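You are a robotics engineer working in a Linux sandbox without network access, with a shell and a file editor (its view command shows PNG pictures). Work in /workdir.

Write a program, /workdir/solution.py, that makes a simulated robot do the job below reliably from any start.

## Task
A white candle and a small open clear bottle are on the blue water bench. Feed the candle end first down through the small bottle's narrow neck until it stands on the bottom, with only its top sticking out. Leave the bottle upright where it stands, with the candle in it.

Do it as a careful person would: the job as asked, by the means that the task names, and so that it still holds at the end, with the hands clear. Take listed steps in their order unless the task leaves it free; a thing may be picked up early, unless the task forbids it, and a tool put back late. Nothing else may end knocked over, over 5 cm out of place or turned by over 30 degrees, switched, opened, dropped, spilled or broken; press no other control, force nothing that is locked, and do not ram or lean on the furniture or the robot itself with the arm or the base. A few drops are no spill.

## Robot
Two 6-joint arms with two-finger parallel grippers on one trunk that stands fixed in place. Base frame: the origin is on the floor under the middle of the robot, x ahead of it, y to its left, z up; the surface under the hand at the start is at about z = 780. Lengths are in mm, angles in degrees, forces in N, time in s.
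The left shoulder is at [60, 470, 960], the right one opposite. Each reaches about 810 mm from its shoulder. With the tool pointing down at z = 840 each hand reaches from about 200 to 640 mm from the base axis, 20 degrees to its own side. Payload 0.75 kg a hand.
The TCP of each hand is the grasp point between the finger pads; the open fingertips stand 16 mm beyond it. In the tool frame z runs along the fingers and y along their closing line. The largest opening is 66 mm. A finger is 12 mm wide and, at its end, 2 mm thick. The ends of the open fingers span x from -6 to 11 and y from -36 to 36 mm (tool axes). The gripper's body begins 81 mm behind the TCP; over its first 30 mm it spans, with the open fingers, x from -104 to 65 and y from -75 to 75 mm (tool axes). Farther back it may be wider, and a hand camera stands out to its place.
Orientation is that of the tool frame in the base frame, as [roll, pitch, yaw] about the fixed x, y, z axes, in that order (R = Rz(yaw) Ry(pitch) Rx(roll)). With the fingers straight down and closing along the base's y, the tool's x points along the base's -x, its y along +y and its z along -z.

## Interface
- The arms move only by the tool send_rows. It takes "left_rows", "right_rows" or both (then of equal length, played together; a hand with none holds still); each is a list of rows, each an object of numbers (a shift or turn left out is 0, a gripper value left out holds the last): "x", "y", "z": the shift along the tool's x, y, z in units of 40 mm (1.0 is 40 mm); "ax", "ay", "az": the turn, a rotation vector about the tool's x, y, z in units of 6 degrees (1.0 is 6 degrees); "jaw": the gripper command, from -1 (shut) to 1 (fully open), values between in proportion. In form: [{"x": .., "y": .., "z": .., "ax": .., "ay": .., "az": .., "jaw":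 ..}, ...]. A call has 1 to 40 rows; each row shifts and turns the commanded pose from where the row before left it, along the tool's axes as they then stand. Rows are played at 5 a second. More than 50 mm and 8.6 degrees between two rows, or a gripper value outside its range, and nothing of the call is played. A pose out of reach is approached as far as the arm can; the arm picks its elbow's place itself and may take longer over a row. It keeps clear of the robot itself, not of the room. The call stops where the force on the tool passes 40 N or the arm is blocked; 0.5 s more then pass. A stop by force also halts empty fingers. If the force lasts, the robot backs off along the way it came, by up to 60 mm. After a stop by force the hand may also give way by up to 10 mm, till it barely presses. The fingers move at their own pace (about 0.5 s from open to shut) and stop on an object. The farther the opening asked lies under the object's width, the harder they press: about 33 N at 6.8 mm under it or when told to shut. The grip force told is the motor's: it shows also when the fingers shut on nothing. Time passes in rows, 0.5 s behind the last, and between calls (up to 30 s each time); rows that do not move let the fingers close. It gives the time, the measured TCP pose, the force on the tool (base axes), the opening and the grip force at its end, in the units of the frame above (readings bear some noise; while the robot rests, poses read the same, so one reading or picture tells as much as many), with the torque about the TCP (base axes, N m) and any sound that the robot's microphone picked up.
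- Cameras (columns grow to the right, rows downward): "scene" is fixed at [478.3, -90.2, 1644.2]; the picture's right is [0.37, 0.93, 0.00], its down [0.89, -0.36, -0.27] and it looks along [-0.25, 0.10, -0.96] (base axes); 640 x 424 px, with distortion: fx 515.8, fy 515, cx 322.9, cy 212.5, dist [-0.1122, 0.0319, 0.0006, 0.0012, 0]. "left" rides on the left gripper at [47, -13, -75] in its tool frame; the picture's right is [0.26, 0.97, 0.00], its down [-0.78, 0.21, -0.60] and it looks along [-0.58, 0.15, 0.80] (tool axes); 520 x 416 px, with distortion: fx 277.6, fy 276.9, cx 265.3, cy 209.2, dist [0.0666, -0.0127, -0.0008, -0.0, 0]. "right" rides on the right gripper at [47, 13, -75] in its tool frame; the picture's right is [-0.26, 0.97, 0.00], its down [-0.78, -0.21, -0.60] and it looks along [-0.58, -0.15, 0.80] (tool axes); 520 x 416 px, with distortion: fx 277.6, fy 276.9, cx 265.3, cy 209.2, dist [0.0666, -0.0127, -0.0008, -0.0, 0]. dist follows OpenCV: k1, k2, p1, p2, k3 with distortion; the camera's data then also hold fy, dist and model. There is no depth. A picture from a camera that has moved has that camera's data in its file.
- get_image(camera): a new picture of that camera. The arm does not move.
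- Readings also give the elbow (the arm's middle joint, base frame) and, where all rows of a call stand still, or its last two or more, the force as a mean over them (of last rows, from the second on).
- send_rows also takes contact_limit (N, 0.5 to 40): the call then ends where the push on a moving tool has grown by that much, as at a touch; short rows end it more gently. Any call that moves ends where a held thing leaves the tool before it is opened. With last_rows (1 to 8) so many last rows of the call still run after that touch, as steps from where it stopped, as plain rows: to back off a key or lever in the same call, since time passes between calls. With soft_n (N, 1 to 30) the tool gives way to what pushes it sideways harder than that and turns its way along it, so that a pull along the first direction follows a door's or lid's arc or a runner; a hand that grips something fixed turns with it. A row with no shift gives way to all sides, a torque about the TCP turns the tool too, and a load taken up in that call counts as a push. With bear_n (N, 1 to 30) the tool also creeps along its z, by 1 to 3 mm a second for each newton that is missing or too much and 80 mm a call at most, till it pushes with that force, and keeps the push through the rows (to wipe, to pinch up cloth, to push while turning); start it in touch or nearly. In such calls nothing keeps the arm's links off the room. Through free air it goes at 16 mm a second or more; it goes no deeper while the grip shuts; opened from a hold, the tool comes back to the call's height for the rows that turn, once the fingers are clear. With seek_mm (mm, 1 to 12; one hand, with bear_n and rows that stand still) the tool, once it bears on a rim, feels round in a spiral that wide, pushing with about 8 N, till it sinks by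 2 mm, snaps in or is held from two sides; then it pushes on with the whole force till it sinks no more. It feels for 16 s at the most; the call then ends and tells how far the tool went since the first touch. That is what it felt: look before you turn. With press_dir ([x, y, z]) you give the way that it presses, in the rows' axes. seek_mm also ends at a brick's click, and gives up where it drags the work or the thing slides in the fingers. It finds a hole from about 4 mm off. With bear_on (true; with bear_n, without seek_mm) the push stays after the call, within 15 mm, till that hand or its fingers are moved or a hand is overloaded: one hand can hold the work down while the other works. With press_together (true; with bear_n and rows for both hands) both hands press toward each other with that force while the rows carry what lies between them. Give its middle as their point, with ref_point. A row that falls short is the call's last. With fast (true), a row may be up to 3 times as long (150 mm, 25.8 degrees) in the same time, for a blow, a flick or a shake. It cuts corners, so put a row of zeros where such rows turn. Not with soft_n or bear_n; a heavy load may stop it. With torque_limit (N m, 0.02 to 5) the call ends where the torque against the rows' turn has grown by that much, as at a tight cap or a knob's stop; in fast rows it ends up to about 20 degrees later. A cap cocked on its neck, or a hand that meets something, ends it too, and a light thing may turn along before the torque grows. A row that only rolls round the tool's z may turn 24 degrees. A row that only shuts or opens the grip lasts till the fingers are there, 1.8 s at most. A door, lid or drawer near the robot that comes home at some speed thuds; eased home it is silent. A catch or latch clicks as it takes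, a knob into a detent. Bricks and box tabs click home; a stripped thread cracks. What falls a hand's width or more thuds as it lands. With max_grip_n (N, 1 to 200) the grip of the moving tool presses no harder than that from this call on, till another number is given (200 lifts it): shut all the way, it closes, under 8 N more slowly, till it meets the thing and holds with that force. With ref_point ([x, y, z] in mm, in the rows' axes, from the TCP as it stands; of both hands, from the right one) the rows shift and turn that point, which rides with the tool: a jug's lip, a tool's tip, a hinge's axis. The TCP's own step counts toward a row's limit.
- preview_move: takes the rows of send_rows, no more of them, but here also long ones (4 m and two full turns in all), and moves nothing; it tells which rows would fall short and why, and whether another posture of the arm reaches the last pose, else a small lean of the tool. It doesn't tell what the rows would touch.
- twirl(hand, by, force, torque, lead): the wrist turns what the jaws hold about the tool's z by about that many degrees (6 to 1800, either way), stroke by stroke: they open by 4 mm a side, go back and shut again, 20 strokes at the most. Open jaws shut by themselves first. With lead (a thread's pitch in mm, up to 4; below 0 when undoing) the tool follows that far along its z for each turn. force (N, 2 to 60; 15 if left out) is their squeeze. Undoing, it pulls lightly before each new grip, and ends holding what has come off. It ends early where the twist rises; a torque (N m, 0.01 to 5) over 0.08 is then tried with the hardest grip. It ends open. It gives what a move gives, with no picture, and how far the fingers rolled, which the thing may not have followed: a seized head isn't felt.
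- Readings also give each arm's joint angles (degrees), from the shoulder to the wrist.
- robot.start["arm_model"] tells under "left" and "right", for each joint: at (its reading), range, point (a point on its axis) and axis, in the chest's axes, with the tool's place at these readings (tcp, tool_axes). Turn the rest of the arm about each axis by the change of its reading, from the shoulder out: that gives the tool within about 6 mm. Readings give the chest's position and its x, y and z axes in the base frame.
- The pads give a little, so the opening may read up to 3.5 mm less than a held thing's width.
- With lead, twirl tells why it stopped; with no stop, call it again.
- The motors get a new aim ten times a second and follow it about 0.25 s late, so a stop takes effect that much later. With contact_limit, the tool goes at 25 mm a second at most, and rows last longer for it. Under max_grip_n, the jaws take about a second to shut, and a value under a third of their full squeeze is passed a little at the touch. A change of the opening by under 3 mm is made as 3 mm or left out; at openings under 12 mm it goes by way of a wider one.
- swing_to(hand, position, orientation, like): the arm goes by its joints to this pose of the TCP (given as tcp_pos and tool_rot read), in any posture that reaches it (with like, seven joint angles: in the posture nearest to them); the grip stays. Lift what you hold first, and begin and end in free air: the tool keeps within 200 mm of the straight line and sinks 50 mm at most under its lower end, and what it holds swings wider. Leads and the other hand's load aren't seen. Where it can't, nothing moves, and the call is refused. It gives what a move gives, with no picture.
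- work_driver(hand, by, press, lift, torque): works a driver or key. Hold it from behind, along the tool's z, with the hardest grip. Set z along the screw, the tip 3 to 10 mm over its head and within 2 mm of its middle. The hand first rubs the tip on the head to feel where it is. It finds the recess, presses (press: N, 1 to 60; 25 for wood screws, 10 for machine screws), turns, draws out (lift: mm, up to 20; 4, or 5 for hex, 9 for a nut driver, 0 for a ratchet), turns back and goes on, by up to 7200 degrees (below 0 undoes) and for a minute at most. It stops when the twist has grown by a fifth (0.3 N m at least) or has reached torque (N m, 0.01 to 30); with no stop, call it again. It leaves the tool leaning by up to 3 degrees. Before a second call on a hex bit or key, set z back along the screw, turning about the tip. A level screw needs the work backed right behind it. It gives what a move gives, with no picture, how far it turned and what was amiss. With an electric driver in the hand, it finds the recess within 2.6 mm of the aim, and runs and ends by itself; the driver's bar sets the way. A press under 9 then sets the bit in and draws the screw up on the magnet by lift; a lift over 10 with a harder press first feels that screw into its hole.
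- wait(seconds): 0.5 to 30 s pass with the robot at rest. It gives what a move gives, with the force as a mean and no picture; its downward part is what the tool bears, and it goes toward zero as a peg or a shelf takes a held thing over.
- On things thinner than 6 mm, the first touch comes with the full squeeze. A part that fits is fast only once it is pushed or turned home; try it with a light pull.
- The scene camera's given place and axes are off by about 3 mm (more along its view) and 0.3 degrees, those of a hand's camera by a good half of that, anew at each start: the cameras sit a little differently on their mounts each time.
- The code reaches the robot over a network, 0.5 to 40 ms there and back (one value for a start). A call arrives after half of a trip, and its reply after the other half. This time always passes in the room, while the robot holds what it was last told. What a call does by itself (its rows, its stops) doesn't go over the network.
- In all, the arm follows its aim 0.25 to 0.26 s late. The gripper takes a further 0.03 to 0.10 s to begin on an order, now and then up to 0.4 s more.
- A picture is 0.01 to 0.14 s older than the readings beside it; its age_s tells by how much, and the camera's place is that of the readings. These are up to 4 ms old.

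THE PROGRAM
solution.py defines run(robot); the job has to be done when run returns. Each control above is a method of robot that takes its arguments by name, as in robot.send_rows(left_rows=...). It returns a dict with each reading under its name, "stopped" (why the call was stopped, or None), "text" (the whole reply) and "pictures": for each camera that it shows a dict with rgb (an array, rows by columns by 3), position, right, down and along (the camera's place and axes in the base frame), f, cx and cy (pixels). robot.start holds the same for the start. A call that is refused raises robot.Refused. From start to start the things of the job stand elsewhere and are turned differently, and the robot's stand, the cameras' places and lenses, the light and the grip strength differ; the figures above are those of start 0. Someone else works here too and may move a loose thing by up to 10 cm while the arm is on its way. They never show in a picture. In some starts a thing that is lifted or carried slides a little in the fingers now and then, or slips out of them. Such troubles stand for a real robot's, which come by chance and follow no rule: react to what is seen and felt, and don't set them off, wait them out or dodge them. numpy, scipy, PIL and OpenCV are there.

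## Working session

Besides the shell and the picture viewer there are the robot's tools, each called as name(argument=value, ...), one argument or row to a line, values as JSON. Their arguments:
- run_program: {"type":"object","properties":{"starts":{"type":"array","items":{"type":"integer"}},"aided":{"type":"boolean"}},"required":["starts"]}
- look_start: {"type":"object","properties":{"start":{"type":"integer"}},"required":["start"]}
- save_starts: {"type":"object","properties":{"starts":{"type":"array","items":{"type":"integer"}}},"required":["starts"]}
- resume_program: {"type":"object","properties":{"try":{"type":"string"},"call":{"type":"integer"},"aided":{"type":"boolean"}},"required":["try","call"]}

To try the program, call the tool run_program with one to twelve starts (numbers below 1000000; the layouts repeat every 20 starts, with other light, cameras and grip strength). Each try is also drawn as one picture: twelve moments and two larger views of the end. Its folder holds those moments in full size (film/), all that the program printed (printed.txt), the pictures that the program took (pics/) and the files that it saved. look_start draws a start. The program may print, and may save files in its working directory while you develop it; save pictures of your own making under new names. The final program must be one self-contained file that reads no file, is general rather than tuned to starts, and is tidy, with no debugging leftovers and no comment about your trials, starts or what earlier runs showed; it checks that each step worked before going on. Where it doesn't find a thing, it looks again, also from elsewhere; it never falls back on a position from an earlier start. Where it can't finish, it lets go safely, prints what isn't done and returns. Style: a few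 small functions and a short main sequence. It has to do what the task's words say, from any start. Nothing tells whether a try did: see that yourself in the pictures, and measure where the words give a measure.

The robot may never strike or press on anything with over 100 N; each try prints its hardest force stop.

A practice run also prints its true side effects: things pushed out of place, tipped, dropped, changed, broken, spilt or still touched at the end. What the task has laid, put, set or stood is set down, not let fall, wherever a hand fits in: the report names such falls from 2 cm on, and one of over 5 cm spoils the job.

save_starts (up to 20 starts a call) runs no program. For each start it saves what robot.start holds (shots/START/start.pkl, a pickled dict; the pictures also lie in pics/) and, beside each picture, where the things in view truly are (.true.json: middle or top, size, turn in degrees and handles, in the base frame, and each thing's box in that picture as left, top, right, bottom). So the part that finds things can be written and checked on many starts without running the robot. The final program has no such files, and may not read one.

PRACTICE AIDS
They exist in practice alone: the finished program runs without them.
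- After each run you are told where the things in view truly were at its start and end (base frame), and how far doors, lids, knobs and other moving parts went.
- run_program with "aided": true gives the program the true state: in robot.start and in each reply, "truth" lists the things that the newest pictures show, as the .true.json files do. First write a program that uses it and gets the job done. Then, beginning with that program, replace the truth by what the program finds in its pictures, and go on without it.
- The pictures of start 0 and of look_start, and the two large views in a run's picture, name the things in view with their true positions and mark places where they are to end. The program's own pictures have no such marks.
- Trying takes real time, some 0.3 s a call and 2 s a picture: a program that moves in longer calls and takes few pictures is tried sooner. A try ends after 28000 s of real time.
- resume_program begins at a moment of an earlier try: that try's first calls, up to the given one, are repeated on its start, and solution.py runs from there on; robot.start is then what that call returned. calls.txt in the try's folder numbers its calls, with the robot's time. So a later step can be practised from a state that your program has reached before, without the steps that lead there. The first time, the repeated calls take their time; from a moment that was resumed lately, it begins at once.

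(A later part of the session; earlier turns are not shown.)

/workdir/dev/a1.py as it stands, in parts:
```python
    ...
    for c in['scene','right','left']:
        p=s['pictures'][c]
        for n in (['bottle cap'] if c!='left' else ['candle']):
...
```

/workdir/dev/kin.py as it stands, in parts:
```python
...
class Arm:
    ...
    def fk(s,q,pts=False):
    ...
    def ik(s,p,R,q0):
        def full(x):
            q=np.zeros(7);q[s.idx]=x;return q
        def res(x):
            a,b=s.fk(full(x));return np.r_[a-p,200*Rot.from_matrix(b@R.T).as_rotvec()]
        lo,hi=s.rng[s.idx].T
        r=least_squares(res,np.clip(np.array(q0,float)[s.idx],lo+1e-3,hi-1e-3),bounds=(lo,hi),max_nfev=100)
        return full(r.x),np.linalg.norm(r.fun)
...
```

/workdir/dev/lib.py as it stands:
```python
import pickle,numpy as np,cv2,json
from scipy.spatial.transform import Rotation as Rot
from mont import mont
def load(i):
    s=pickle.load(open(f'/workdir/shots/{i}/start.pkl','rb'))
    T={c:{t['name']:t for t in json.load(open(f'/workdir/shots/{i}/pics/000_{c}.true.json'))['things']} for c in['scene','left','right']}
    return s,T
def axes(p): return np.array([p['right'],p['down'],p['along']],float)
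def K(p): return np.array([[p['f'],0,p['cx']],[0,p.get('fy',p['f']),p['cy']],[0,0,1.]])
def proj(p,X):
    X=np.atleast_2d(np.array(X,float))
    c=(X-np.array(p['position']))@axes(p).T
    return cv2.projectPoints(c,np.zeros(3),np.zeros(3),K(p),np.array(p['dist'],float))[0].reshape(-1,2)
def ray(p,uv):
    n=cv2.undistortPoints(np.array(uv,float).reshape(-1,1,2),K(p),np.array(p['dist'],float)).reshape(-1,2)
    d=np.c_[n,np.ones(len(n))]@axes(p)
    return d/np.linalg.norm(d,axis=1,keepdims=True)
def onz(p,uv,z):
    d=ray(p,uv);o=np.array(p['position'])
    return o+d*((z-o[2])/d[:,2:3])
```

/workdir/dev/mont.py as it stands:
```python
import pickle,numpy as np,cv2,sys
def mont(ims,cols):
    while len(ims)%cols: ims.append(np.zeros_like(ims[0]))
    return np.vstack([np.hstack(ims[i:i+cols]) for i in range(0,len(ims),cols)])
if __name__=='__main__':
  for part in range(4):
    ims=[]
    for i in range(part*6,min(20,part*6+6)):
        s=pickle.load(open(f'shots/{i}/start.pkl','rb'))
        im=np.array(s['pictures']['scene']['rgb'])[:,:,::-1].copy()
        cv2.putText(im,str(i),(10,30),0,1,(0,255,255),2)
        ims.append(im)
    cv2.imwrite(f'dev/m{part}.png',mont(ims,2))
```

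run_program(
  starts=[2],
  aided=true,
)

```text
start 2: the program ran to its end; ended at 104 s after 118 calls; force stops 0; side effects: none; picture: runs/004_start2/film.png
truly, at the start (base frame, mm): candle middle [370.0, 120.0, 789.0], turned 0.0 degrees; school bottle top [370.0, -103.0, 784.0], turned 92.0 degrees; school water bottle middle [370.0, -103.0, 860.0], turned 92.0 degrees; urn tap lever middle [485.0, -290.0, 953.0], turned to 0.0 degrees (shut 0.0, open 60.0); bottle cap middle [350.0, -220.0, 788.0], turned -90.0 degrees; catch basin middle [470.0, 370.0, 815.0], turned 134.0 degrees; urn heat dial middle [532.0, -230.0, 831.0], turned to 180.0 degrees (shut 180.0, open 0.0); bottled water with its pump middle [657.0, 40.0, 960.0], turned -90.0 degrees; hand-wash bucket middle [677.0, 370.0, 1080.0], turned -90.0 degrees; bucket riser middle [700.0, 370.0, 870.0], turned -90.0 degrees; urn middle [615.0, -290.0, 975.0], turned -90.0 degrees; blue drinking cup middle [371.0, 570.0, 833.0], turned -12.0 degrees
truly, at the end (base frame, mm): candle middle [370.0, 120.0, 789.0], turned 0.0 degrees; school bottle top [370.0, -103.0, 784.0], turned 92.0 degrees; school water bottle middle [370.0, -103.0, 860.0], turned 92.0 degrees; urn tap lever middle [485.0, -290.0, 953.0], turned to 0.0 degrees (shut 0.0, open 60.0); bottle cap middle [350.0, -220.0, 788.0], turned -90.0 degrees; bottled water with its pump middle [657.0, 40.0, 960.0], turned -90.0 degrees; urn heat dial middle [532.0, -230.0, 831.0], turned to 180.0 degrees (shut 180.0, open 0.0); catch basin middle [470.0, 370.0, 815.0], turned 134.0 degrees; urn middle [615.0, -290.0, 975.0], turned -90.0 degrees
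truly, parts that move: urn tap lever turns from 0 (shut) to 60 (open) degrees: 0 at the start, 0 to 0 on the way, 0 at the end; urn heat dial turns from 180 (shut) to 0 (open) degrees: 180 at the start, 180 to 180 on the way, 180 at the end
left_joint angles: [43.5, 26.5, 0.0, 115.4, 139.0, 59.8, 23.2]
left_elbow: [195.9, 340.9, 1201.9]
right_tcp_pos: [249.8, -329.5, 1059.9]
right_tool_rot: [-179.9, -0.3, 179.8]
right_wrist_force: [2.8, 1.7, 0.1]
right_mean force: [2.27, 1.88, 0.03]
right_wrist_torque: [0.02, -0.01, -0.02]
right_gripper_width: 66.0
right_grasp_force: 0.0
right_joint angles: [36.4, -23.0, 0.0, 112.9, 0.1, 90.4, 36.6]
right_elbow: [9.9, -506.9, 1259.1]
chest position: [-0.0, 0.1, 960.1]
chest axes: [[1.0, 0.0, 0.0], [0.0, 1.0, 0.0], [0.0, 0.0, 1.0]]
109 up t=90.5 left cmd [ 370.   20. 1130.] err [ -0.3  -1.5 -17.1] roterr [ 1.1  1.  -0.3] F [-0.7, 0.9, -8.4] w 66.0 q [43.6, 8.2, 0.0, 107.8, 120.8, 41.5, 51.3] stopped None pics []
110 down t=94.5 left cmd [370.  20. 960.] err [ 0.5 -1.   8.7] roterr [-0.4 -0.8 -0.3] F [1.3, -3.2, 6.9] w 66.0 q [43.4, 26.3, 0.0, 115.6, 138.8, 60.1, 23.2] stopped None pics []
111 up t=96.2 left cmd [ 370.   20. 1130.] err [  0.2  -1.5 -16.5] roterr [ 1.1  1.  -0.2] F [-0.3, 1.8, -9.5] w 66.0 q [43.6, 8.2, 0.0, 107.6, 120.8, 41.4, 51.4] stopped None pics []
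112 down t=97.7 left cmd [370.  20. 960.] err [ 2.4 -3.  11.9] roterr [-0.3 -0.9 -0.1] F [3.0, -3.7, 6.4] w 66.0 q [43.5, 26.1, 0.0, 114.9, 138.6, 59.3, 23.7] stopped None pics []
113 up t=99.4 left cmd [ 370.   20. 1130.] err [  0.   -1.5 -16.4] roterr [ 1.1  1.  -0.3] F [-0.5, 0.2, -8.1] w 66.0 q [43.5, 8.2, 0.0, 107.6, 120.5, 41.5, 51.7] stopped None pics []
t: 102.4
left_tcp_pos: [349.3, 52.1, 993.4]
left_tool_rot: [179.4, 0.7, -89.9]
left_wrist_force: [-15.5, 22.6, -8.5]
left_wrist_torque: [-0.4, -0.18, -0.02]
left_gripper_width: 66.0
left_grasp_force: 0.0
left_joint angles: [55.3, 32.6, 0.0, 55.1, 0.2, 93.2, 145.3]
left_elbow: [181.1, 296.0, 1181.0]
right_tcp_pos: [249.7, -329.6, 1060.2]
right_tool_rot: [-179.9, -0.2, 179.8]
right_wrist_force: [2.0, 1.3, 0.4]
right_wrist_torque: [0.0, -0.01, -0.03]
right_gripper_width: 66.0
right_grasp_force: 0.1
right_joint angles: [36.4, -23.1, 0.0, 113.0, 0.1, 90.4, 36.6]
right_elbow: [8.9, -507.0, 1259.0]
chest position: [-0.0, 0.1, 960.1]
chest axes: [[1.0, 0.0, 0.0], [0.0, 1.0, 0.0], [0.0, 0.0, 1.0]]
115 still t=103.2 left cmd [ 350.   50. 1000.] err [-0.6  2.2 -6.5] roterr [0.8 0.5 0.2] F [-14.9, 21.1, -7.4] w 66.0 q [55.3, 32.6, 0.0, 55.0, 0.0, 93.3, 145.4] stopped None pics []
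116 down t=104.1 left cmd [350.  50. 950.] err [0.7 0.3 0.1] roterr [0.4 0.3 0.2] F [2.4, -4.3, 6.5] w 66.0 q [55.3, 33.1, 0.0, 62.4, 0.0, 84.9, 145.4] stopped None pics []
```

```bash
cd /workdir; head -4 runs/004_start2/printed.txt | cut -c1-900; cat > dev/a3.py <<'E'
from lib import *
from kin import *
np.set_printoptions(precision=2,suppress=True,linewidth=170,formatter={'float':lambda x:f'{x:6.2f}'})
L=pickle.load(open('runs/004_start2/log.pkl','rb'))
A=Arm(L[0][1],'left');ix=A.idx
prev=None
for i,(t,r) in enumerate(L):
    if 'cmd' not in r: continue
    q=np.array(r['left_joint angles'])
    p,R=np.array(r['left_tcp_pos']),Rot.from_euler('xyz',r['left_tool_rot'],degrees=True).as_matrix()
    qm,_=A.ik(p,R,q)
    qc,e=A.ik(*r['cmd'],q)
    if (i<18 or 30<i<48 or 60<i) and not (76<i<88) and not 96<i<105: print(f'{i:3d} {t:5s}','dqc',(qc-prev)[ix] if prev is not None else '','q-qc',(qm-qc)[ix], 'fkerr %.1f'%np.linalg.norm(A.fk(q)[0]-p))
    prev=qc
E
python3 dev/a3.py
```

```text
every row is in reach
{'stopped': None, 'text': 'left hand would fall short: row 1 (row 1: the arm is stretched; short by 457.0 mm and 0.0 degrees; no clear posture reaches the last pose from here)', 'left hand would fall short': 'row 1 (row 1: the arm is stretched; short by 457.0 mm and 0.0 degrees; no clear posture reaches the last pose from here)', 'truth': [{'name': 'candle', 'centre': [370.0, 120.0, 789.0], 'size': [21.0, 18.0, 200.0], 'yaw': 0.0, 'tilt': 90, 'foot_top_z': [780.0, 798.0], 'handles': [[370.0, 120.0, 789.0]]}, {'name': 'school bottle', 'top': [370.0, -103.0, 784.0], 'size': [45.0, 45.0], 'yaw': 92.0}, {'name': 'school water bottle', 'centre': [370.0, -103.0, 860.0], 'size': [66.0, 66.0, 160.0], 'yaw': 92.0, 'tilt': 0, 'foot_top_z': [780.0, 940.0]}, {'name': 'urn tap lever',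 'centre': [485.0, -290.0, 953.0], 'handles': [[485.0, -290.0, 966.0]], 'moves': 'turns', 'axis': [0.0, -1.0, 0.0], 'p
1 over t=3.1 left cmd [370.  45. 900.] err [0.5 2.3 3.5] roterr [-0.1 -0.3 -0.2] F [-14.1, 19.1, -2.6] w 66.0 q [53.8, 37.3, 0.0, 64.1, -0.2, 78.3, 143.6] stopped None pics []
t: 5.6
  1 over  dqc  q-qc [ -0.12  -0.73   0.63  -0.19  -0.15  -0.29] fkerr 0.4
  2 wait  dqc [  0.00  -0.00   0.00   0.00   0.00   0.00] q-qc [ -0.06  -0.71   0.54  -0.21  -0.23  -0.02] fkerr 0.4
  3 d0    dqc [ -0.35   0.56  -0.99   0.00   0.44  -0.35] q-qc [  0.26  -0.73   0.61  -0.23  -0.42   0.30] fkerr 0.4
  4 d0    dqc [ -0.35   0.57  -1.02   0.00   0.45  -0.35] q-qc [  0.24  -0.79   0.76  -0.21  -0.37   0.18] fkerr 0.6
  5 d0    dqc [ -0.34   0.58  -1.05   0.00   0.47  -0.34] q-qc [  0.24  -0.86   0.72  -0.28  -0.32   0.19] fkerr 0.5
  6 d0    dqc [ -0.34   0.60  -1.08   0.00   0.48  -0.34] q-qc [  0.23  -1.04   1.08  -0.28  -0.51   0.28] fkerr 0.7
  7 d0    dqc [ -0.34   0.61  -1.11   0.00   0.50  -0.34] q-qc [  0.26  -0.94   0.80  -0.28  -0.32   0.30] fkerr 0.2
  8 d0    dqc [  0.34  -0.61   1.11  -0.00  -0.50   0.34] q-qc [ -0.09  -0.26  -0.25  -0.26   0.18  -0.05] fkerr 0.4
  9 d0    dqc [  0.34  -0.60   1.08  -0.00  -0.48   0.34] q-qc [ -0.11   0.27  -0.57  -0.22   0.26  -0.07] fkerr 0.5
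 10 d0    dqc [  0.34  -0.58   1.05  -0.00  -0.47   0.34] q-qc [ -0.06   0.78  -0.36  -0.27   0.26  -0.11] fkerr 0.6
 11 d0    dqc [  0.35  -0.57   1.02  -0.00  -0.45   0.35] q-qc [ -0.02   1.30  -0.70  -0.22   0.36  -0.07] fkerr 0.3
 12 d0    dqc [  0.35  -0.56   0.99  -0.00  -0.44   0.35] q-qc [ -0.02   1.78  -0.52  -0.27   0.28  -0.06] fkerr 0.7
 13 d0    dqc [  0.35  -0.54   0.97  -0.00  -0.43   0.35] q-qc [ -0.14   1.76  -0.57  -0.26   0.35  -0.08] fkerr 0.5
 14 d0    dqc [  0.36  -0.53   0.94  -0.00  -0.41   0.36] q-qc [ -0.09   1.81  -0.47  -0.25   0.20  -0.03] fkerr 0.5
 15 d0    dqc [ -0.36   0.53  -0.94   0.00   0.41  -0.36] q-qc [  0.28   1.17   0.54  -0.25  -0.16   0.34] fkerr 0.5
 16 d0    dqc [ -0.35   0.54  -0.97   0.00   0.43  -0.35] q-qc [  0.17   0.57   0.78  -0.21  -0.39   0.22] fkerr 0.2
 17 d1    dqc [ -0.26  -0.74   1.33   0.00  -0.58  -0.26] q-qc [  0.20   1.29  -0.55  -0.21   0.22   0.25] fkerr 0.5
 31 d2    dqc [ -0.00  -0.18  -0.45  -0.00   0.63   0.00] q-qc [  0.19   1.04  -0.15  -0.31  -0.12   0.25] fkerr 0.6
 32 d2    dqc [ -0.00  -0.17  -0.47  -0.00   0.64   0.00] q-qc [  0.21   1.15   0.41  -0.27  -0.52   0.26] fkerr 0.3
 33 d2    dqc [ -0.00  -0.17  -0.48  -0.00   0.65   0.00] q-qc [  0.16   1.30   0.69  -0.26  -0.45   0.22] fkerr 0.6
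 34 d2    dqc [ -0.00  -0.16  -0.50  -0.00   0.65   0.00] q-qc [  0.15   1.53   0.68  -0.21  -0.39   0.20] fkerr 0.6
 35 d2    dqc [ -0.00  -0.15  -0.51  -0.00   0.66   0.00] q-qc [  0.16   1.63   0.66  -0.29  -0.52   0.22] fkerr 0.7
 36 d2    dqc [  0.00   0.15   0.51   0.00  -0.66  -0.00] q-qc [  0.13   1.46   0.08  -0.24   0.14   0.18] fkerr 0.7
 37 d2    dqc [  0.00   0.16   0.50   0.00  -0.65  -0.00] q-qc [  0.19   1.22  -0.27  -0.33   0.18   0.25] fkerr 1.0
 38 d2    dqc [  0.00   0.17   0.48   0.00  -0.65  -0.00] q-qc [  0.15   1.03  -0.29  -0.29   0.16   0.21] fkerr 0.6
 39 d2    dqc [  0.00   0.17   0.47   0.00  -0.64  -0.00] q-qc [  0.14   0.89  -0.48  -0.25   0.28   0.19] fkerr 0.7
 40 d2    dqc [  0.00   0.18   0.45   0.00  -0.63  -0.00] q-qc [  0.13   0.60  -0.53  -0.30   0.34   0.19] fkerr 0.5
 41 d2    dqc [  0.00   0.19   0.43   0.00  -0.63  -0.00] q-qc [  0.13   0.46  -0.48  -0.24   0.34   0.18] fkerr 0.5
 42 d2    dqc [  0.00   0.20   0.42   0.00  -0.62  -0.00] q-qc [  0.12   0.16  -0.27  -0.29   0.15   0.18] fkerr 0.3
 43 d2    dqc [ -0.00  -0.20  -0.42  -0.00   0.62   0.00] q-qc [  0.13   0.44   0.03  -0.32  -0.20   0.20] fkerr 0.3
 44 d2    dqc [ -0.00  -0.19  -0.43  -0.00   0.63   0.00] q-qc [  0.14   0.62   0.51  -0.31  -0.37   0.21] fkerr 0.6
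 45 up    dqc [ -0.00  -1.07 -17.29  -0.00  18.37   0.01] q-qc [  0.11   1.72   0.77  -0.27  -0.58   0.10] fkerr 0.3
 47 turn  dqc [ -2.63 -19.80  45.97 123.27 -64.31 -91.80] q-qc [ -0.21  -0.72  -0.44  -1.31  -0.27   0.58] fkerr 0.6
 61 h0    dqc [ -0.42   0.45  -0.67  -0.78   0.20   0.76] q-qc [  0.15   0.75   0.62  -0.41  -0.11   0.04] fkerr 0.3
 62 h1    dqc [ -0.34  -0.56   0.84  -0.01   0.42  -0.12] q-qc [  0.15   1.28  -0.19  -0.23  -0.17  -0.04] fkerr 0.4
 63 h1    dqc [ -0.34  -0.55   0.83  -0.03   0.42  -0.10] q-qc [  0.07   1.69  -0.50  -0.46  -0.16   0.20] fkerr 0.5
 64 h1    dqc [ -0.35  -0.55   0.82  -0.05   0.42  -0.09] q-qc [  0.16   1.43  -0.30  -0.40  -0.26   0.24] fkerr 0.3
 65 h1    dqc [ -0.35  -0.54   0.81  -0.06   0.42  -0.07] q-qc [  0.14   1.51  -0.34  -0.46  -0.13   0.30] fkerr 0.7
 66 h1    dqc [ -0.36  -0.54   0.79  -0.08   0.42  -0.06] q-qc [  0.23   1.54  -0.29  -0.14  -0.23   0.04] fkerr 0.4
 67 h1    dqc [  0.36   0.54  -0.79   0.08  -0.42   0.06] q-qc [ -0.10   1.06   0.44  -0.32   0.24   0.06] fkerr 0.4
 68 h1    dqc [  0.35   0.54  -0.81   0.06  -0.42   0.07] q-qc [ -0.21   0.43   0.76  -0.48   0.31   0.10] fkerr 0.4
 69 h1    dqc [  0.35   0.55  -0.82   0.05  -0.42   0.09] q-qc [ -0.14  -0.11   0.69  -0.46   0.22  -0.06] fkerr 0.4
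 70 h1    dqc [  0.34   0.55  -0.83   0.03  -0.42   0.10] q-qc [ -0.20  -0.64   0.76  -0.55   0.27  -0.06] fkerr 0.5
 71 h1    dqc [  0.34   0.56  -0.84   0.01  -0.42   0.12] q-qc [ -0.24  -0.84   0.84  -0.64   0.42   0.04] fkerr 0.6
 72 h1    dqc [  0.33   0.56  -0.85  -0.00  -0.42   0.13] q-qc [ -0.13  -0.78   0.65  -0.60   0.30   0.17] fkerr 0.7
 73 h1    dqc [  0.33   0.57  -0.87  -0.02  -0.42   0.15] q-qc [ -0.21  -0.88   0.80  -0.61   0.40   0.06] fkerr 0.2
 74 h1    dqc [ -0.33  -0.57   0.87   0.02   0.42  -0.15] q-qc [  0.09  -0.20  -0.24  -0.75  -0.04   0.43] fkerr 0.3
 75 h1    dqc [ -0.33  -0.56   0.85   0.00   0.42  -0.13] q-qc [  0.25   0.37  -0.42  -0.57  -0.29   0.36] fkerr 0.6
 76 h2    dqc [  0.00  -0.25  -0.44  -0.90  -0.37   1.07] q-qc [  0.01   0.60   0.09  -0.56   0.26   0.16] fkerr 0.4
 88 h2    dqc [  0.00  -0.26  -0.41  -0.85  -0.38   1.02] q-qc [ -0.04  -0.01  -0.03  -0.28   0.06  -0.24] fkerr 0.6
 89 h2    dqc [  0.00  -0.25  -0.42  -0.88  -0.38   1.04] q-qc [ -0.02   0.20   0.45  -0.06   0.25  -0.46] fkerr 0.6
 90       dqc [ -7.77 -10.31  14.77  -2.90   8.50   0.05] q-qc [  0.27   1.06  -0.27   0.08  -0.43  -0.33] fkerr 0.7
 91 down  dqc [ -0.00   0.79   1.04   1.76   0.95  -2.35] q-qc [  0.11   0.18  -0.30  -0.52  -0.31   0.29] fkerr 0.3
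 92 down  dqc [ -0.00   0.84   0.97   1.66   0.99  -2.25] q-qc [  0.07  -0.70  -0.24  -0.60  -0.32   0.31] fkerr 0.6
 93 down  dqc [ -0.00   0.90   0.91   1.57   1.03  -2.16] q-qc [  0.06  -1.32   0.00  -0.46  -0.39   0.14] fkerr 0.4
 94 down  dqc [ -0.00   0.95   0.85   1.48   1.06  -2.08] q-qc [  0.02  -1.06  -0.02  -0.43  -0.20   0.07] fkerr 0.3
 95 down  dqc [ -0.00   1.00   0.79   1.39   1.09  -1.99] q-qc [  0.04  -0.98  -0.19  -0.26  -0.41  -0.01] fkerr 0.8
 96 down  dqc [ -0.00   1.06   0.73   1.31   1.12  -1.91] q-qc [  0.03  -0.96  -0.26  -0.45  -0.28   0.18] fkerr 0.4
105 down  dqc [ -0.00   1.46   0.16   0.70   1.20  -1.30] q-qc [ -0.08  -0.83  -0.76  -0.73  -0.63   0.53] fkerr 0.7
106 down  dqc [ -0.00   1.50   0.10   0.65   1.19  -1.24] q-qc [ -0.04  -0.84  -0.82  -0.57  -0.71   0.50] fkerr 0.8
107 down  dqc [ -0.00   1.53   0.03   0.60   1.18  -1.19] q-qc [ -0.08  -0.79  -0.74  -0.43  -0.66   0.33] fkerr 0.5
108 wait  dqc [ -0.00   0.00  -0.00   0.00  -0.00   0.00] q-qc [ -0.00  -0.67  -0.61  -0.31  -0.61   0.29] fkerr 0.7
109 up    dqc [  0.00 -20.21  -9.16 -18.94 -19.33  29.11] q-qc [  0.07   1.25   0.95   0.40   0.50  -0.79] fkerr 0.8
110 down  dqc [ -0.00  20.21   9.16  18.94  19.33 -29.11] q-qc [ -0.07  -0.86  -0.41  -0.64  -0.34   0.31] fkerr 0.4
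111 up    dqc [  0.00 -20.21  -9.16 -18.94 -19.33  29.11] q-qc [  0.06   1.23   0.86   0.39   0.38  -0.70] fkerr 0.4
112 down  dqc [ -0.00  20.21   9.16  18.94  19.33 -29.11] q-qc [  0.04  -1.06  -1.00  -0.62  -1.06   0.62] fkerr 0.2
113 up    dqc [  0.00 -20.21  -9.16 -18.94 -19.33  29.11] q-qc [  0.04   1.23   0.84   0.27   0.47  -0.58] fkerr 0.5
114 swing dqc [ 11.89  25.45 -52.66 -120.37  52.39  93.23] q-qc [ -0.11   0.20   0.93   0.10  -0.21   0.00] fkerr 0.6
115 still dqc [  0.00  -0.00   0.00   0.00  -0.00   0.00] q-qc [ -0.07   0.22   0.88  -0.04  -0.15   0.13] fkerr 0.1
116 down  dqc [  0.00   0.26   9.11   0.00  -9.37  -0.00] q-qc [ -0.09   0.45  -0.79   0.02   0.84   0.11] fkerr 0.4
```

```bash
cd /workdir; cat > dev/exp_base.py <<'E'
import pickle,os
import numpy as np
from scipy.spatial.transform import Rotation as Rot
np.set_printoptions(precision=1,suppress=True,linewidth=170)
LOG=[]
UP=np.array([0,0,1.])
JOINTS=[0,1,3,4,5,6]
PLAY=np.radians([0.16,1.1,0.55,0.35,0.3,0.2])
def unit(v): v=np.asarray(v,float);return v/np.linalg.norm(v)
def frame(z,x):
    z=unit(z);x=unit(np.asarray(x,float)-z*np.dot(x,z));return np.c_[x,np.cross(z,x),z]
def turn(v): return Rot.from_rotvec(v).as_matrix()
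def rotvec(R): return Rot.from_matrix(R).as_rotvec()
def heading(deg): return np.array([np.cos(np.radians(deg)),np.sin(np.radians(deg)),0])
class Arm:
    def __init__(s,robot,name):
        s.robot,s.name=robot,name;st=robot.start;m=st['arm_model'][name];chest=np.array(st['chest position'])
        s.zero=np.radians(m['at'])[JOINTS];s.lo,s.hi=np.radians(m['range'])[JOINTS].T
        s.points=np.array(m['point'])[JOINTS]+chest;s.axes=np.array([unit(a) for a in np.array(m['axis'])[JOINTS]])
        s.tcp0=np.array(m['tcp'])+chest;s.R0=Rot.from_matrix(np.array(m['tool_axes']).T).as_matrix()
        s.lag=np.zeros(6);s.read(st)
    def read(s,r):
        s.q=np.radians(r[s.name+'_joint angles'])[JOINTS];s.pos=np.array(r[s.name+'_tcp_pos'],float)
        s.rot=Rot.from_euler('xyz',r[s.name+'_tool_rot'],degrees=True).as_matrix();s.width=r[s.name+'_gripper_width'];s.r=r
    def chain(s,q):
        R,t,P,A=np.eye(3),np.zeros(3),[],[]
        for p,a,r in zip(s.points,s.axes,turn(s.axes*(q-s.zero)[:,None])):
            P.append(R@p+t);A.append(R@a);t=t+R@(p-r@p);R=R@r
        return R@s.tcp0+t,R@s.R0,np.array(P),np.array(A)
    def solve(s,pos,rot,q):
        for _ in range(40):
            p,R,P,A=s.chain(q);e=np.r_[pos-p,200*rotvec(rot@R.T)]
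            if np.linalg.norm(e)<0.05: return q
            J=np.c_[np.cross(A,p-P),200*A].T
            d=np.linalg.solve(J.T@J+25*np.eye(6),J.T@e)
            q=np.clip(q+d*min(1,0.3/np.abs(d).max()),s.lo+.05,s.hi-.05)
        return None
    def path(s,q,pos,rot,step=25):
        p,R=s.chain(q)[:2];v=rotvec(R.T@rot)
        n=int(np.ceil(max(np.linalg.norm(pos-p)/step,np.degrees(np.linalg.norm(v))/6,1)));out=[]
        for k in np.arange(1,n+1)/n:
            q=s.solve(p+(pos-p)*k,R@turn(v*k),q)
            if q is None: return None
            out.append(q)
        return out
    def follow(s,path,tag='',**kw):
        at=s.q.copy();aims=[at+s.lag]
        for q in path:
            moves=np.abs(q-at)>np.radians(0.08)
            lag=np.where(moves,np.sign(q-at)*PLAY,s.lag)
            if len(aims)==1: aims.append(at+lag)
            s.lag=lag;at=np.where(moves,q,at);aims.append(at+s.lag)
        poses=[s.chain(a)[:2] for a in aims];rows=[]
        for (p,R),(p1,R1) in zip(poses,poses[1:]):
            v=rotvec(R.T@R1);n=int(max(np.linalg.norm(p1-p)/48,np.degrees(np.linalg.norm(v))/8.3))+1
            for k in range(n):
                d=(R@turn(v*k/n)).T@(p1-p)/n/40
                rows.append(dict(zip(('x','y','z','ax','ay','az'),map(float,np.r_[d,np.degrees(v)/n/6]))))
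        rows.append({'x':0.0})
        for i in range(0,len(rows),40):
            r=s.robot.send_rows(**{s.name+'_rows':rows[i:i+40]},**kw);LOG.append((tag,r));s.read(r)
            if r['stopped']: print('STOP',r['stopped']);break
    def move(s,pos,rot=None,tag='',step=25,tries=3,tol=1.5,**kw):
        pos=np.array(pos,float);rot=s.rot if rot is None else rot;errs=[]
        for _ in range(tries):
            path=s.path(s.q,pos,rot,step)
            if path is None: print('UNREACH',tag,pos);return False
            s.follow(path,tag,**kw);errs.append(s.pos-pos)
            if np.linalg.norm(s.pos-pos)<tol: break
        print(len(LOG)-1,tag,s.name,'t',s.r['t'],pos,'errs',*errs,'rot',np.degrees(rotvec(s.rot@rot.T)),'F',s.r[s.name+'_wrist_force'],'w',s.width,'q',np.degrees(s.q))
        return True
    def jaw(s,w,**kw):
        r=s.robot.send_rows(**{s.name+'_rows':[{'jaw':w/33-1}]},**kw);LOG.append(('jaw',r));s.read(r);print(len(LOG)-1,'jaw',s.width,r[s.name+'_grasp_force'],s.pos,r['stopped'])
def pic(robot,c,tag=''):
    r=robot.get_image(camera=c);LOG.append(('pic '+c+' '+tag,r));print(len(LOG)-1,'pic',c,tag,[ (t['name'],t['centre'],t['yaw'],t['tilt']) for t in r.get('truth',[]) if t['name'] in('candle','school water bottle')]);return r
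def truth(name):
    for tag,r in LOG[::-1]:
        for t in r.get('truth') or []:
            if t['name']==name: return t
def run(robot):
    LOG.append(('start',robot.start))
    try: main(robot,Arm(robot,'left'),Arm(robot,'right'))
    finally: pickle.dump([(t,dict(r)) for t,r in LOG],open('log.pkl','wb'))
E
cat > dev/e3.py <<'E'
def main(robot,L,R):
    c=np.array(truth('candle')['centre']);B=np.array(truth('school water bottle')['centre'])
    u=unit([B[0]-60,B[1]+470,0])
    def obs(u,dist=170,z=1060,tilt=10):
        zt=u*np.sin(np.radians(tilt))-UP*np.cos(np.radians(tilt))
        R.move(np.array([B[0],B[1],z])-dist*u,frame(zt,-u),'obs',tries=1)
    obs(u)
    g=c+[0,-70,0];G=frame(-UP,[0,-1,0])
    L.move([g[0]-20,g[1]+30,1000],G,'over',tries=1)
    pic(robot,'scene');pic(robot,'left');pic(robot,'right')
    L.move([g[0],g[1],880],G,'880');pic(robot,'left')
    c=np.array(truth('candle')['centre']);g=c+[0,-70,0]
    L.jaw(50)
    L.move([g[0],g[1],830],G,'830');pic(robot,'left')
    for z in (810,802,796,790,784):
        L.move([g[0],g[1],z],G,'down',tries=1,step=4)
        if L.pos[2]>z+3: break
    pic(robot,'left')
    L.jaw(0);pic(robot,'left')
    L.move(L.pos+[0,0,50],G,'lift');pic(robot,'left')
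    az=np.degrees(np.arctan2(B[1]-470,B[0]-60))-22;H=frame(heading(az),UP)
    L.move([g[0],g[1]+20,1000],G,'lift',tries=1)
    L.move([g[0],g[1]+20,1060],H,'turn',tries=1);pic(robot,'left');pic(robot,'scene')
    L.move([g[0],g[1],1145],H,'up',tries=1)
    B=np.array(truth('school water bottle')['centre'])
    L.move([B[0],B[1],1145],H,'above')
    pic(robot,'left');pic(robot,'scene');pic(robot,'right')
    a=np.degrees(np.arctan2(u[1],u[0]))
    obs(heading(a-35));pic(robot,'right')
    obs(heading(a+30));pic(robot,'right')
    d=np.array(truth('candle')['centre'])-L.pos;print('centre-tcp',d)
    off=-d*[1,1,0]*2
    for z in (1125,1100,1070,1040,1010,980,965):
        L.move(np.array([B[0],B[1],z])+off*max(0,(z-950)/175),H,'in',step=8)
        pic(robot,'right');pic(robot,'left');print('centre-tcp',np.array(truth('candle')['centre'])-L.pos)
    L.jaw(50);pic(robot,'right')
    L.move(L.pos+[0,0,80],H,'out');pic(robot,'right');pic(robot,'left');pic(robot,'scene')
E
cat dev/exp_base.py dev/e3.py > solution.py
```

```text
(no output)
```

run_program(
  starts=[2],
  aided=true,
)

```text
start 2: the program ran to its end; ended at 71 s after 76 calls; force stops 0; side effects: none; picture: runs/005_start2/film.png
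truly, at the start (base frame, mm): candle middle [370.0, 120.0, 789.0], turned 0.0 degrees; school bottle top [370.0, -103.0, 784.0], turned 92.0 degrees; school water bottle middle [370.0, -103.0, 860.0], turned 92.0 degrees; urn tap lever middle [485.0, -290.0, 953.0], turned to 0.0 degrees (shut 0.0, open 60.0); bottle cap middle [350.0, -220.0, 788.0], turned -90.0 degrees; catch basin middle [470.0, 370.0, 815.0], turned 134.0 degrees; urn heat dial middle [532.0, -230.0, 831.0], turned to 180.0 degrees (shut 180.0, open 0.0); bottled water with its pump middle [657.0, 40.0, 960.0], turned -90.0 degrees; hand-wash bucket middle [677.0, 370.0, 1080.0], turned -90.0 degrees; bucket riser middle [700.0, 370.0, 870.0], turned -90.0 degrees; urn middle [615.0, -290.0, 975.0], turned -90.0 degrees; blue drinking cup middle [371.0, 570.0, 833.0], turned -12.0 degrees
truly, at the end (base frame, mm): candle middle [368.0, -100.0, 884.0], turned 10.0 degrees; school bottle top [365.0, -103.0, 784.0], turned 92.0 degrees; urn tap lever middle [485.0, -290.0, 953.0], turned to 0.0 degrees (shut 0.0, open 60.0); school water bottle middle [365.0, -103.0, 860.0], turned 92.0 degrees; bottle cap middle [350.0, -220.0, 788.0], turned -90.0 degrees; urn heat dial middle [532.0, -230.0, 831.0], turned to 180.0 degrees (shut 180.0, open 0.0); bottled water with its pump middle [657.0, 40.0, 960.0], turned -90.0 degrees; urn middle [615.0, -290.0, 975.0], turned -90.0 degrees
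truly, parts that move: urn tap lever turns from 0 (shut) to 60 (open) degrees: 0 at the start, 0 to 0 on the way, 0 at the end; urn heat dial turns from 180 (shut) to 0 (open) degrees: 180 at the start, 180 to 180 on the way, 180 at the end
'candle', [368.0, -104.0, 996.0], 13.0, 8), ('school water bottle', [365.0, -103.0, 860.0], 92.0, 0)]
centre-tcp [  8.   11.3 -71.7]
58 in left t 62.6 [ 361.8 -113.1 1040. ] errs [ 0.2 -0.4  3. ] [1.7 0.4 0.1] [-1.7  0.2 -0.5] rot [-0.2 -0.  -0.2] F [0.3, -1.3, 4.1] w 19.2 q [ 54.1  32.3  86.1 130.3  40.3  42.1]
59 pic right  [('candle', [369.0, -103.0, 967.0], 13.0, 7), ('school water bottle', [365.0, -103.0, 860.0], 92.0, 0)]
60 pic left  [('candle', [369.0, -103.0, 967.0], 13.0, 7), ('school water bottle', [365.0, -103.0, 860.0], 92.0, 0)]
centre-tcp [  8.9   9.9 -72.5]
62 in left t 65.4 [ 364.5 -109.7 1010. ] errs [-1.4 -0.8  0.9] [-0.1  0.1  0.3] rot [-0.1  0.  -0.2] F [0.7, -3.7, 4.4] w 19.2 q [ 53.4  35.1  87.4 132.7  43.4  38.3]
63 pic right  [('candle', [374.0, -99.0, 937.0], 13.0, 7), ('school water bottle', [367.0, -102.0, 861.0], 92.0, 2)]
64 pic left  [('candle', [374.0, -99.0, 937.0], 13.0, 7), ('school water bottle', [367.0, -102.0, 861.0], 92.0, 2)]
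centre-tcp [  9.6  10.6 -73.3]
65 in left t 67.2 [ 367.3 -106.4  980. ] errs [ 0.8 -0.2  0.6] rot [0.  0.1 0.3] F [0.8, -3.2, 4.3] w 19.2 q [ 53.   38.2  88.3 135.4  46.1  34.4]
66 pic right  [('candle', [378.0, -96.0, 907.0], 13.0, 7), ('school water bottle', [370.0, -100.0, 862.0], 92.0, 4)]
67 pic left  [('candle', [378.0, -96.0, 907.0], 13.0, 7), ('school water bottle', [370.0, -100.0, 862.0], 92.0, 4)]
centre-tcp [  9.9  10.6 -73.6]
68 in left t 68.5 [ 368.6 -104.7  965. ] errs [ 0.3  0.6 -0.3] rot [-0.  -0.   0.3] F [1.5, -4.9, 5.0] w 19.2 q [ 52.8  39.9  88.8 136.6  47.8  32.5]
69 pic right  [('candle', [379.0, -93.0, 891.0], 13.0, 7), ('school water bottle', [371.0, -99.0, 862.0], 92.0, 5)]
70 pic left  [('candle', [379.0, -93.0, 891.0], 13.0, 7), ('school water bottle', [371.0, -99.0, 862.0], 92.0, 5)]
centre-tcp [ 10.1  11.1 -73.7]
71 jaw 50.3 0.5 [ 369.5 -103.8  964.2] None
72 pic right  [('candle', [371.0, -97.0, 885.0], 10.0, 6), ('school water bottle', [366.0, -103.0, 860.0], 92.0, 1)]
73 out left t 71.2 [ 369.5 -103.8 1044.2] errs [-0.1 -0.9 -1. ] rot [ 0.  -0.5  0.1] F [-1.2, 2.2, -9.4] w 50.3 q [ 52.7  31.7  86.3 128.3  40.7  43.3]
74 pic right  [('candle', [368.0, -100.0, 884.0], 10.0, 8), ('school water bottle', [365.0, -103.0, 860.0], 92.0, 0)]
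75 pic left  [('candle', [368.0, -100.0, 884.0], 10.0, 8), ('school water bottle', [365.0, -103.0, 860.0], 92.0, 0)]
76 pic scene  [('candle', [368.0, -100.0, 884.0], 10.0, 8), ('school water bottle', [365.0, -103.0, 860.0], 92.0, 0)]
```

```bash
cd /workdir; head -48 runs/005_start2/printed.txt | cut -c1-230; cat > dev/show.py <<'E'
import sys
from lib import *
def pics(run,sel,cols=3,out='dev/v.png',scale=1):
    L=pickle.load(open(f'/workdir/runs/{run}/log.pkl','rb'));ims=[]
    for i,(t,r) in enumerate(L):
        for c,p in (r.get('pictures') or {}).items():
            if sel(i,t,c):
                im=np.zeros((424,640 if c=='scene' else 520,3),np.uint8);a=np.array(p['rgb'])[:,:,::-1];im[:a.shape[0],:a.shape[1]]=a
                im=cv2.resize(im,(520,424)) if c=='scene' else im
                cv2.putText(im,f'{i} {t}',(5,20),0,.6,(0,255,255),2);ims.append(cv2.resize(im,None,fx=scale,fy=scale,interpolation=cv2.INTER_AREA))
    cv2.imwrite(out,mont(ims,cols))
if __name__=='__main__':
    pics(sys.argv[1],eval('lambda i,t,c:'+sys.argv[2]),int(sys.argv[3]) if len(sys.argv)>3 else 3,sys.argv[4] if len(sys.argv)>4 else 'dev/v.png',float(sys.argv[5]) if len(sys.argv)>5 else 1)
E
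python3 dev/show.py 005_start2 "c=='left' and 0<i<62" 4 dev/v.png 0.8; python3 dev/show.py 005_start2 "c=='right' and 0<i" 4 dev/v2.png 0.8
```

```text
1 obs right t 2.8 [ 260.3 -232.9 1060. ] errs [-1.   0.8  1.2] rot [ 0.4  0.  -0.2] F [8.6, 11.9, 5.9] w 66.0 q [ 49.9 -15.9 107.3   0.3  78.4   0.2]
2 over left t 6.9 [ 350.   80. 1000.] errs [ 1.4  1.6 -3.7] rot [ 0.6 -0.4  0.1] F [-14.0, 19.1, -7.8] w 66.0 q [ 53.4  26.4  64.8  -0.6  89.1 143.4]
3 pic scene  [('candle', [370.0, 120.0, 789.0], 0.0, 90), ('school water bottle', [370.0, -103.0, 860.0], 92.0, 0)]
4 pic left  [('candle', [370.0, 120.0, 789.0], 0.0, 90), ('school water bottle', [370.0, -103.0, 860.0], 92.0, 0)]
5 pic right  [('candle', [370.0, 120.0, 789.0], 0.0, 90), ('school water bottle', [370.0, -103.0, 860.0], 92.0, 0)]
8 880 left t 11.0 [370.  50. 880.] errs [-1.5 -3.1  1.8] [ 1.2  3.7 -3.1] [-3.  -0.8 -2.3] rot [-0.2  0.5  0.1] F [13.4, -17.6, -2.3] w 66.0 q [ 53.7  38.3  67.4   0.6  74.4 143.6]
9 pic left  [('candle', [370.0, 120.0, 789.0], 0.0, 90), ('school water bottle', [370.0, -103.0, 860.0], 92.0, 0)]
10 jaw 50.1 0.0 [367.1  49.2 878.2] None
13 830 left t 15.5 [370.  50. 830.] errs [3.4 0.1 2.1] [-1.8 -3.3  0.4] [ 1.2  1.  -1.5] rot [ 0.2 -0.1 -0.5] F [14.7, -20.2, -3.6] w 50.1 q [ 53.5  42.   70.5  -0.2  67.5 143. ]
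14 pic left  [('candle', [370.0, 120.0, 789.0], 0.0, 90), ('school water bottle', [370.0, -103.0, 860.0], 92.0, 0)]
15 down left t 17.4 [370.  50. 810.] errs [0.1 1.5 2.6] rot [-0.3 -0.1  0.5] F [3.3, -5.5, 4.9] w 50.1 q [ 53.4  43.   72.    0.1  64.7 143.9]
16 down left t 18.9 [370.  50. 802.] errs [-0.9 -3.1  1.7] rot [-0.1 -0.   0.2] F [-12.3, 17.2, 3.7] w 50.1 q [ 53.8  44.5  71.    0.2  64.4 143.8]
17 down left t 20.4 [370.  50. 796.] errs [ 0.3  2.5 -1.7] rot [ 0.3 -0.  -0.5] F [2.5, -5.4, 5.5] w 50.1 q [ 53.5  44.9  72.2  -0.2  63.2 143. ]
18 down left t 21.8 [370.  50. 790.] errs [ 2.7 -1.   3.8] rot [-0.3 -0.1  0.8] F [-15.9, 20.8, 9.2] w 49.7 q [ 53.3  45.3  71.4   0.2  62.9 144.1]
19 pic left  [('candle', [370.0, 120.0, 789.0], 0.0, 90), ('school water bottle', [370.0, -103.0, 860.0], 92.0, 0)]
20 jaw 19.2 32.4 [374.8  47.7 793.5] None
21 pic left  [('candle', [364.0, 119.0, 789.0], 5.0, 90), ('school water bottle', [370.0, -103.0, 860.0], 92.0, 0)]
24 lift left t 27.1 [374.8  47.7 843.5] errs [-1.5  2.3 -4.8] [-1.6 -2.4  0.9] [0.9 1.  0.4] rot [ 0.4 -0.3  0.1] F [-11.2, 14.6, 0.2] w 19.2 q [ 53.4  41.8  67.7  -0.5  70.6 143.5]
25 pic left  [('candle', [366.0, 120.0, 840.0], 4.0, 91), ('school water bottle', [370.0, -103.0, 860.0], 92.0, 0)]
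26 lift left t 29.5 [ 370.   70. 1000.] errs [-2.   1.8 -1.6] rot [-0.2  0.5  0.1] F [-1.8, 1.5, -9.5] w 19.2 q [ 52.   30.6  57.5   0.6  92.  142.1]
27 turn left t 33.4 [ 370.   70. 1060.] errs [2.3 1.6 2.3] rot [-0.   0.1  0.3] F [1.8, -2.4, 6.7] w 19.2 q [ 34.7  10.5 116.9 118.2  58.4  44.5]
28 pic left  [('candle', [383.0, 83.0, 989.0], 14.0, 5), ('school water bottle', [370.0, -103.0, 860.0], 92.0, 0)]
29 pic scene  [('candle', [383.0, 83.0, 989.0], 14.0, 5), ('school water bottle', [370.0, -103.0, 860.0], 92.0, 0)]
30 up left t 35.1 [ 370.   50. 1145.] errs [-2.8 -0.4  0.4] rot [ 0.2 -0.7 -0.1] F [0.7, 2.5, -10.7] w 19.2 q [ 37.8   4.3 107.  109.3  49.6  60.8]
33 above left t 39.7 [ 370. -103. 1145.] errs [ 1.5 -2.4 -3.9] [-0.4 -0.3 -2.5] [-1.   0.2 -0.8] rot [-0.3  0.4 -0.1] F [11.5, -15.3, -1.0] w 19.2 q [ 52.5  24.6  77.9 110.1  33.6  66.8]
34 pic left  [('candle', [377.0, -93.0, 1074.0], 12.0, 6), ('school water bottle', [370.0, -103.0, 860.0], 92.0, 0)]
35 pic scene  [('candle', [377.0, -93.0, 1074.0], 12.0, 6), ('school water bottle', [370.0, -103.0, 860.0], 92.0, 0)]
36 pic right  [('candle', [377.0, -93.0, 1074.0], 12.0, 6), ('school water bottle', [370.0, -103.0, 860.0], 92.0, 0)]
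37 obs right t 41.8 [ 205.6 -146.5 1060. ] errs [ 2.  -1.9 -3.8] rot [-1.  -0.3  0.2] F [-3.5, -14.6, -7.2] w 66.0 q [70.3 -4.5 96.6 -8.8 83.2 55.8]
38 pic right  [('candle', [377.0, -93.0, 1074.0], 12.0, 6), ('school water bottle', [370.0, -103.0, 860.0], 92.0, 0)]
39 obs right t 45.0 [ 339.9 -270.3 1060. ] errs [-2.5  0.4 -0.3] rot [ 0.8  0.7 -0.1] F [-10.6, -5.7, -7.1] w 66.0 q [ 30.8  -7.7  99.5   8.6  81.9 -49.6]
40 pic right  [('candle', [377.0, -93.0, 1075.0], 12.0, 6), ('school water bottle', [370.0, -103.0, 860.0], 92.0, 0)]
centre-tcp [  8.    9.8 -69.2]
43 in left t 49.0 [ 354.  -122.6 1125. ] errs [-0.9  1.2  3.7] [-1.4 -0.8  0.2] [ 1.7 -0.9  2.3] rot [-0.4  0.1 -0. ] F [-11.8, 15.4, -1.4] w 19.2 q [ 55.3  27.1  77.2 115.3  31.6  61.3]
44 pic right  [('candle', [364.0, -113.0, 1055.0], 12.0, 6), ('school water bottle', [370.0, -103.0, 860.0], 92.0, 0)]
45 pic left  [('candle', [364.0, -113.0, 1055.0], 12.0, 6), ('school water bottle', [370.0, -103.0, 860.0], 92.0, 0)]
centre-tcp [  8.3  10.5 -72.3]
48 in left t 53.5 [ 356.3 -119.8 1100. ] errs [ 0.2  1.8 13. ] [-1.   1.9 12.5] [-2.8  1.2 11.3] rot [-1.1  0.8 -0.2] F [7.3, -9.3, 17.7] w 19.5 q [ 55.1  27.2  80.7 121.   33.9  55.6]
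49 pic right  [('candle', [358.0, -110.0, 1039.0], 12.0, 9), ('school water bottle', [363.0, -105.0, 862.0], 92.0, 5)]
50 pic left  [('candle', [358.0, -110.0, 1039.0], 12.0, 9), ('school water bottle', [363.0, -105.0, 862.0], 92.0, 5)]
centre-tcp [  4.5   8.6 -72.3]
53 in left t 58.6 [ 359.  -116.4 1070. ] errs [  2.3  -0.7 -37.6] [ 0.7 -1.7 -1.3] [ 1.   1.1 -2.3] rot [0.3 0.3 0.3] F [12.8, -18.1, -5.0] w 19.2 q [ 54.4  29.9  84.  125.9  36.7  47.9]
54 pic right  [('candle', [368.0, -104.0, 996.0], 13.0, 8), ('school water bottle', [365.0, -103.0, 860.0], 92.0, 0)]
55 pic left  [('candle', [368.0, -104.0, 996.0], 13.0, 8), ('school water bottle', [365.0, -103.0, 860.0], 92.0, 0)]
centre-tcp [  8.   11.3 -71.7]
58 in left t 62.6 [ 361.8 -113.1 1040. ] errs [ 0.2 -0.4  3. ] [1.7 0.4 0.1] [-1.7  0.2 -0.5] rot [-0.2 -0.  -0.2] F [0.3, -1.3, 4.1] w 19.2 q [ 54.1  32.3  86.1 130.3  40.3  42.1]
59 pic right  [('candle', [369.0, -103.0, 967.0], 13.0, 7), ('school water bottle', [365.0, -103.0, 860.0], 92.0, 0)]
60 pic left  [('candle', [369.0, -103.0, 967.0], 13.0, 7), ('school water bottle', [365.0, -103.0, 860.0], 92.0, 0)]
```

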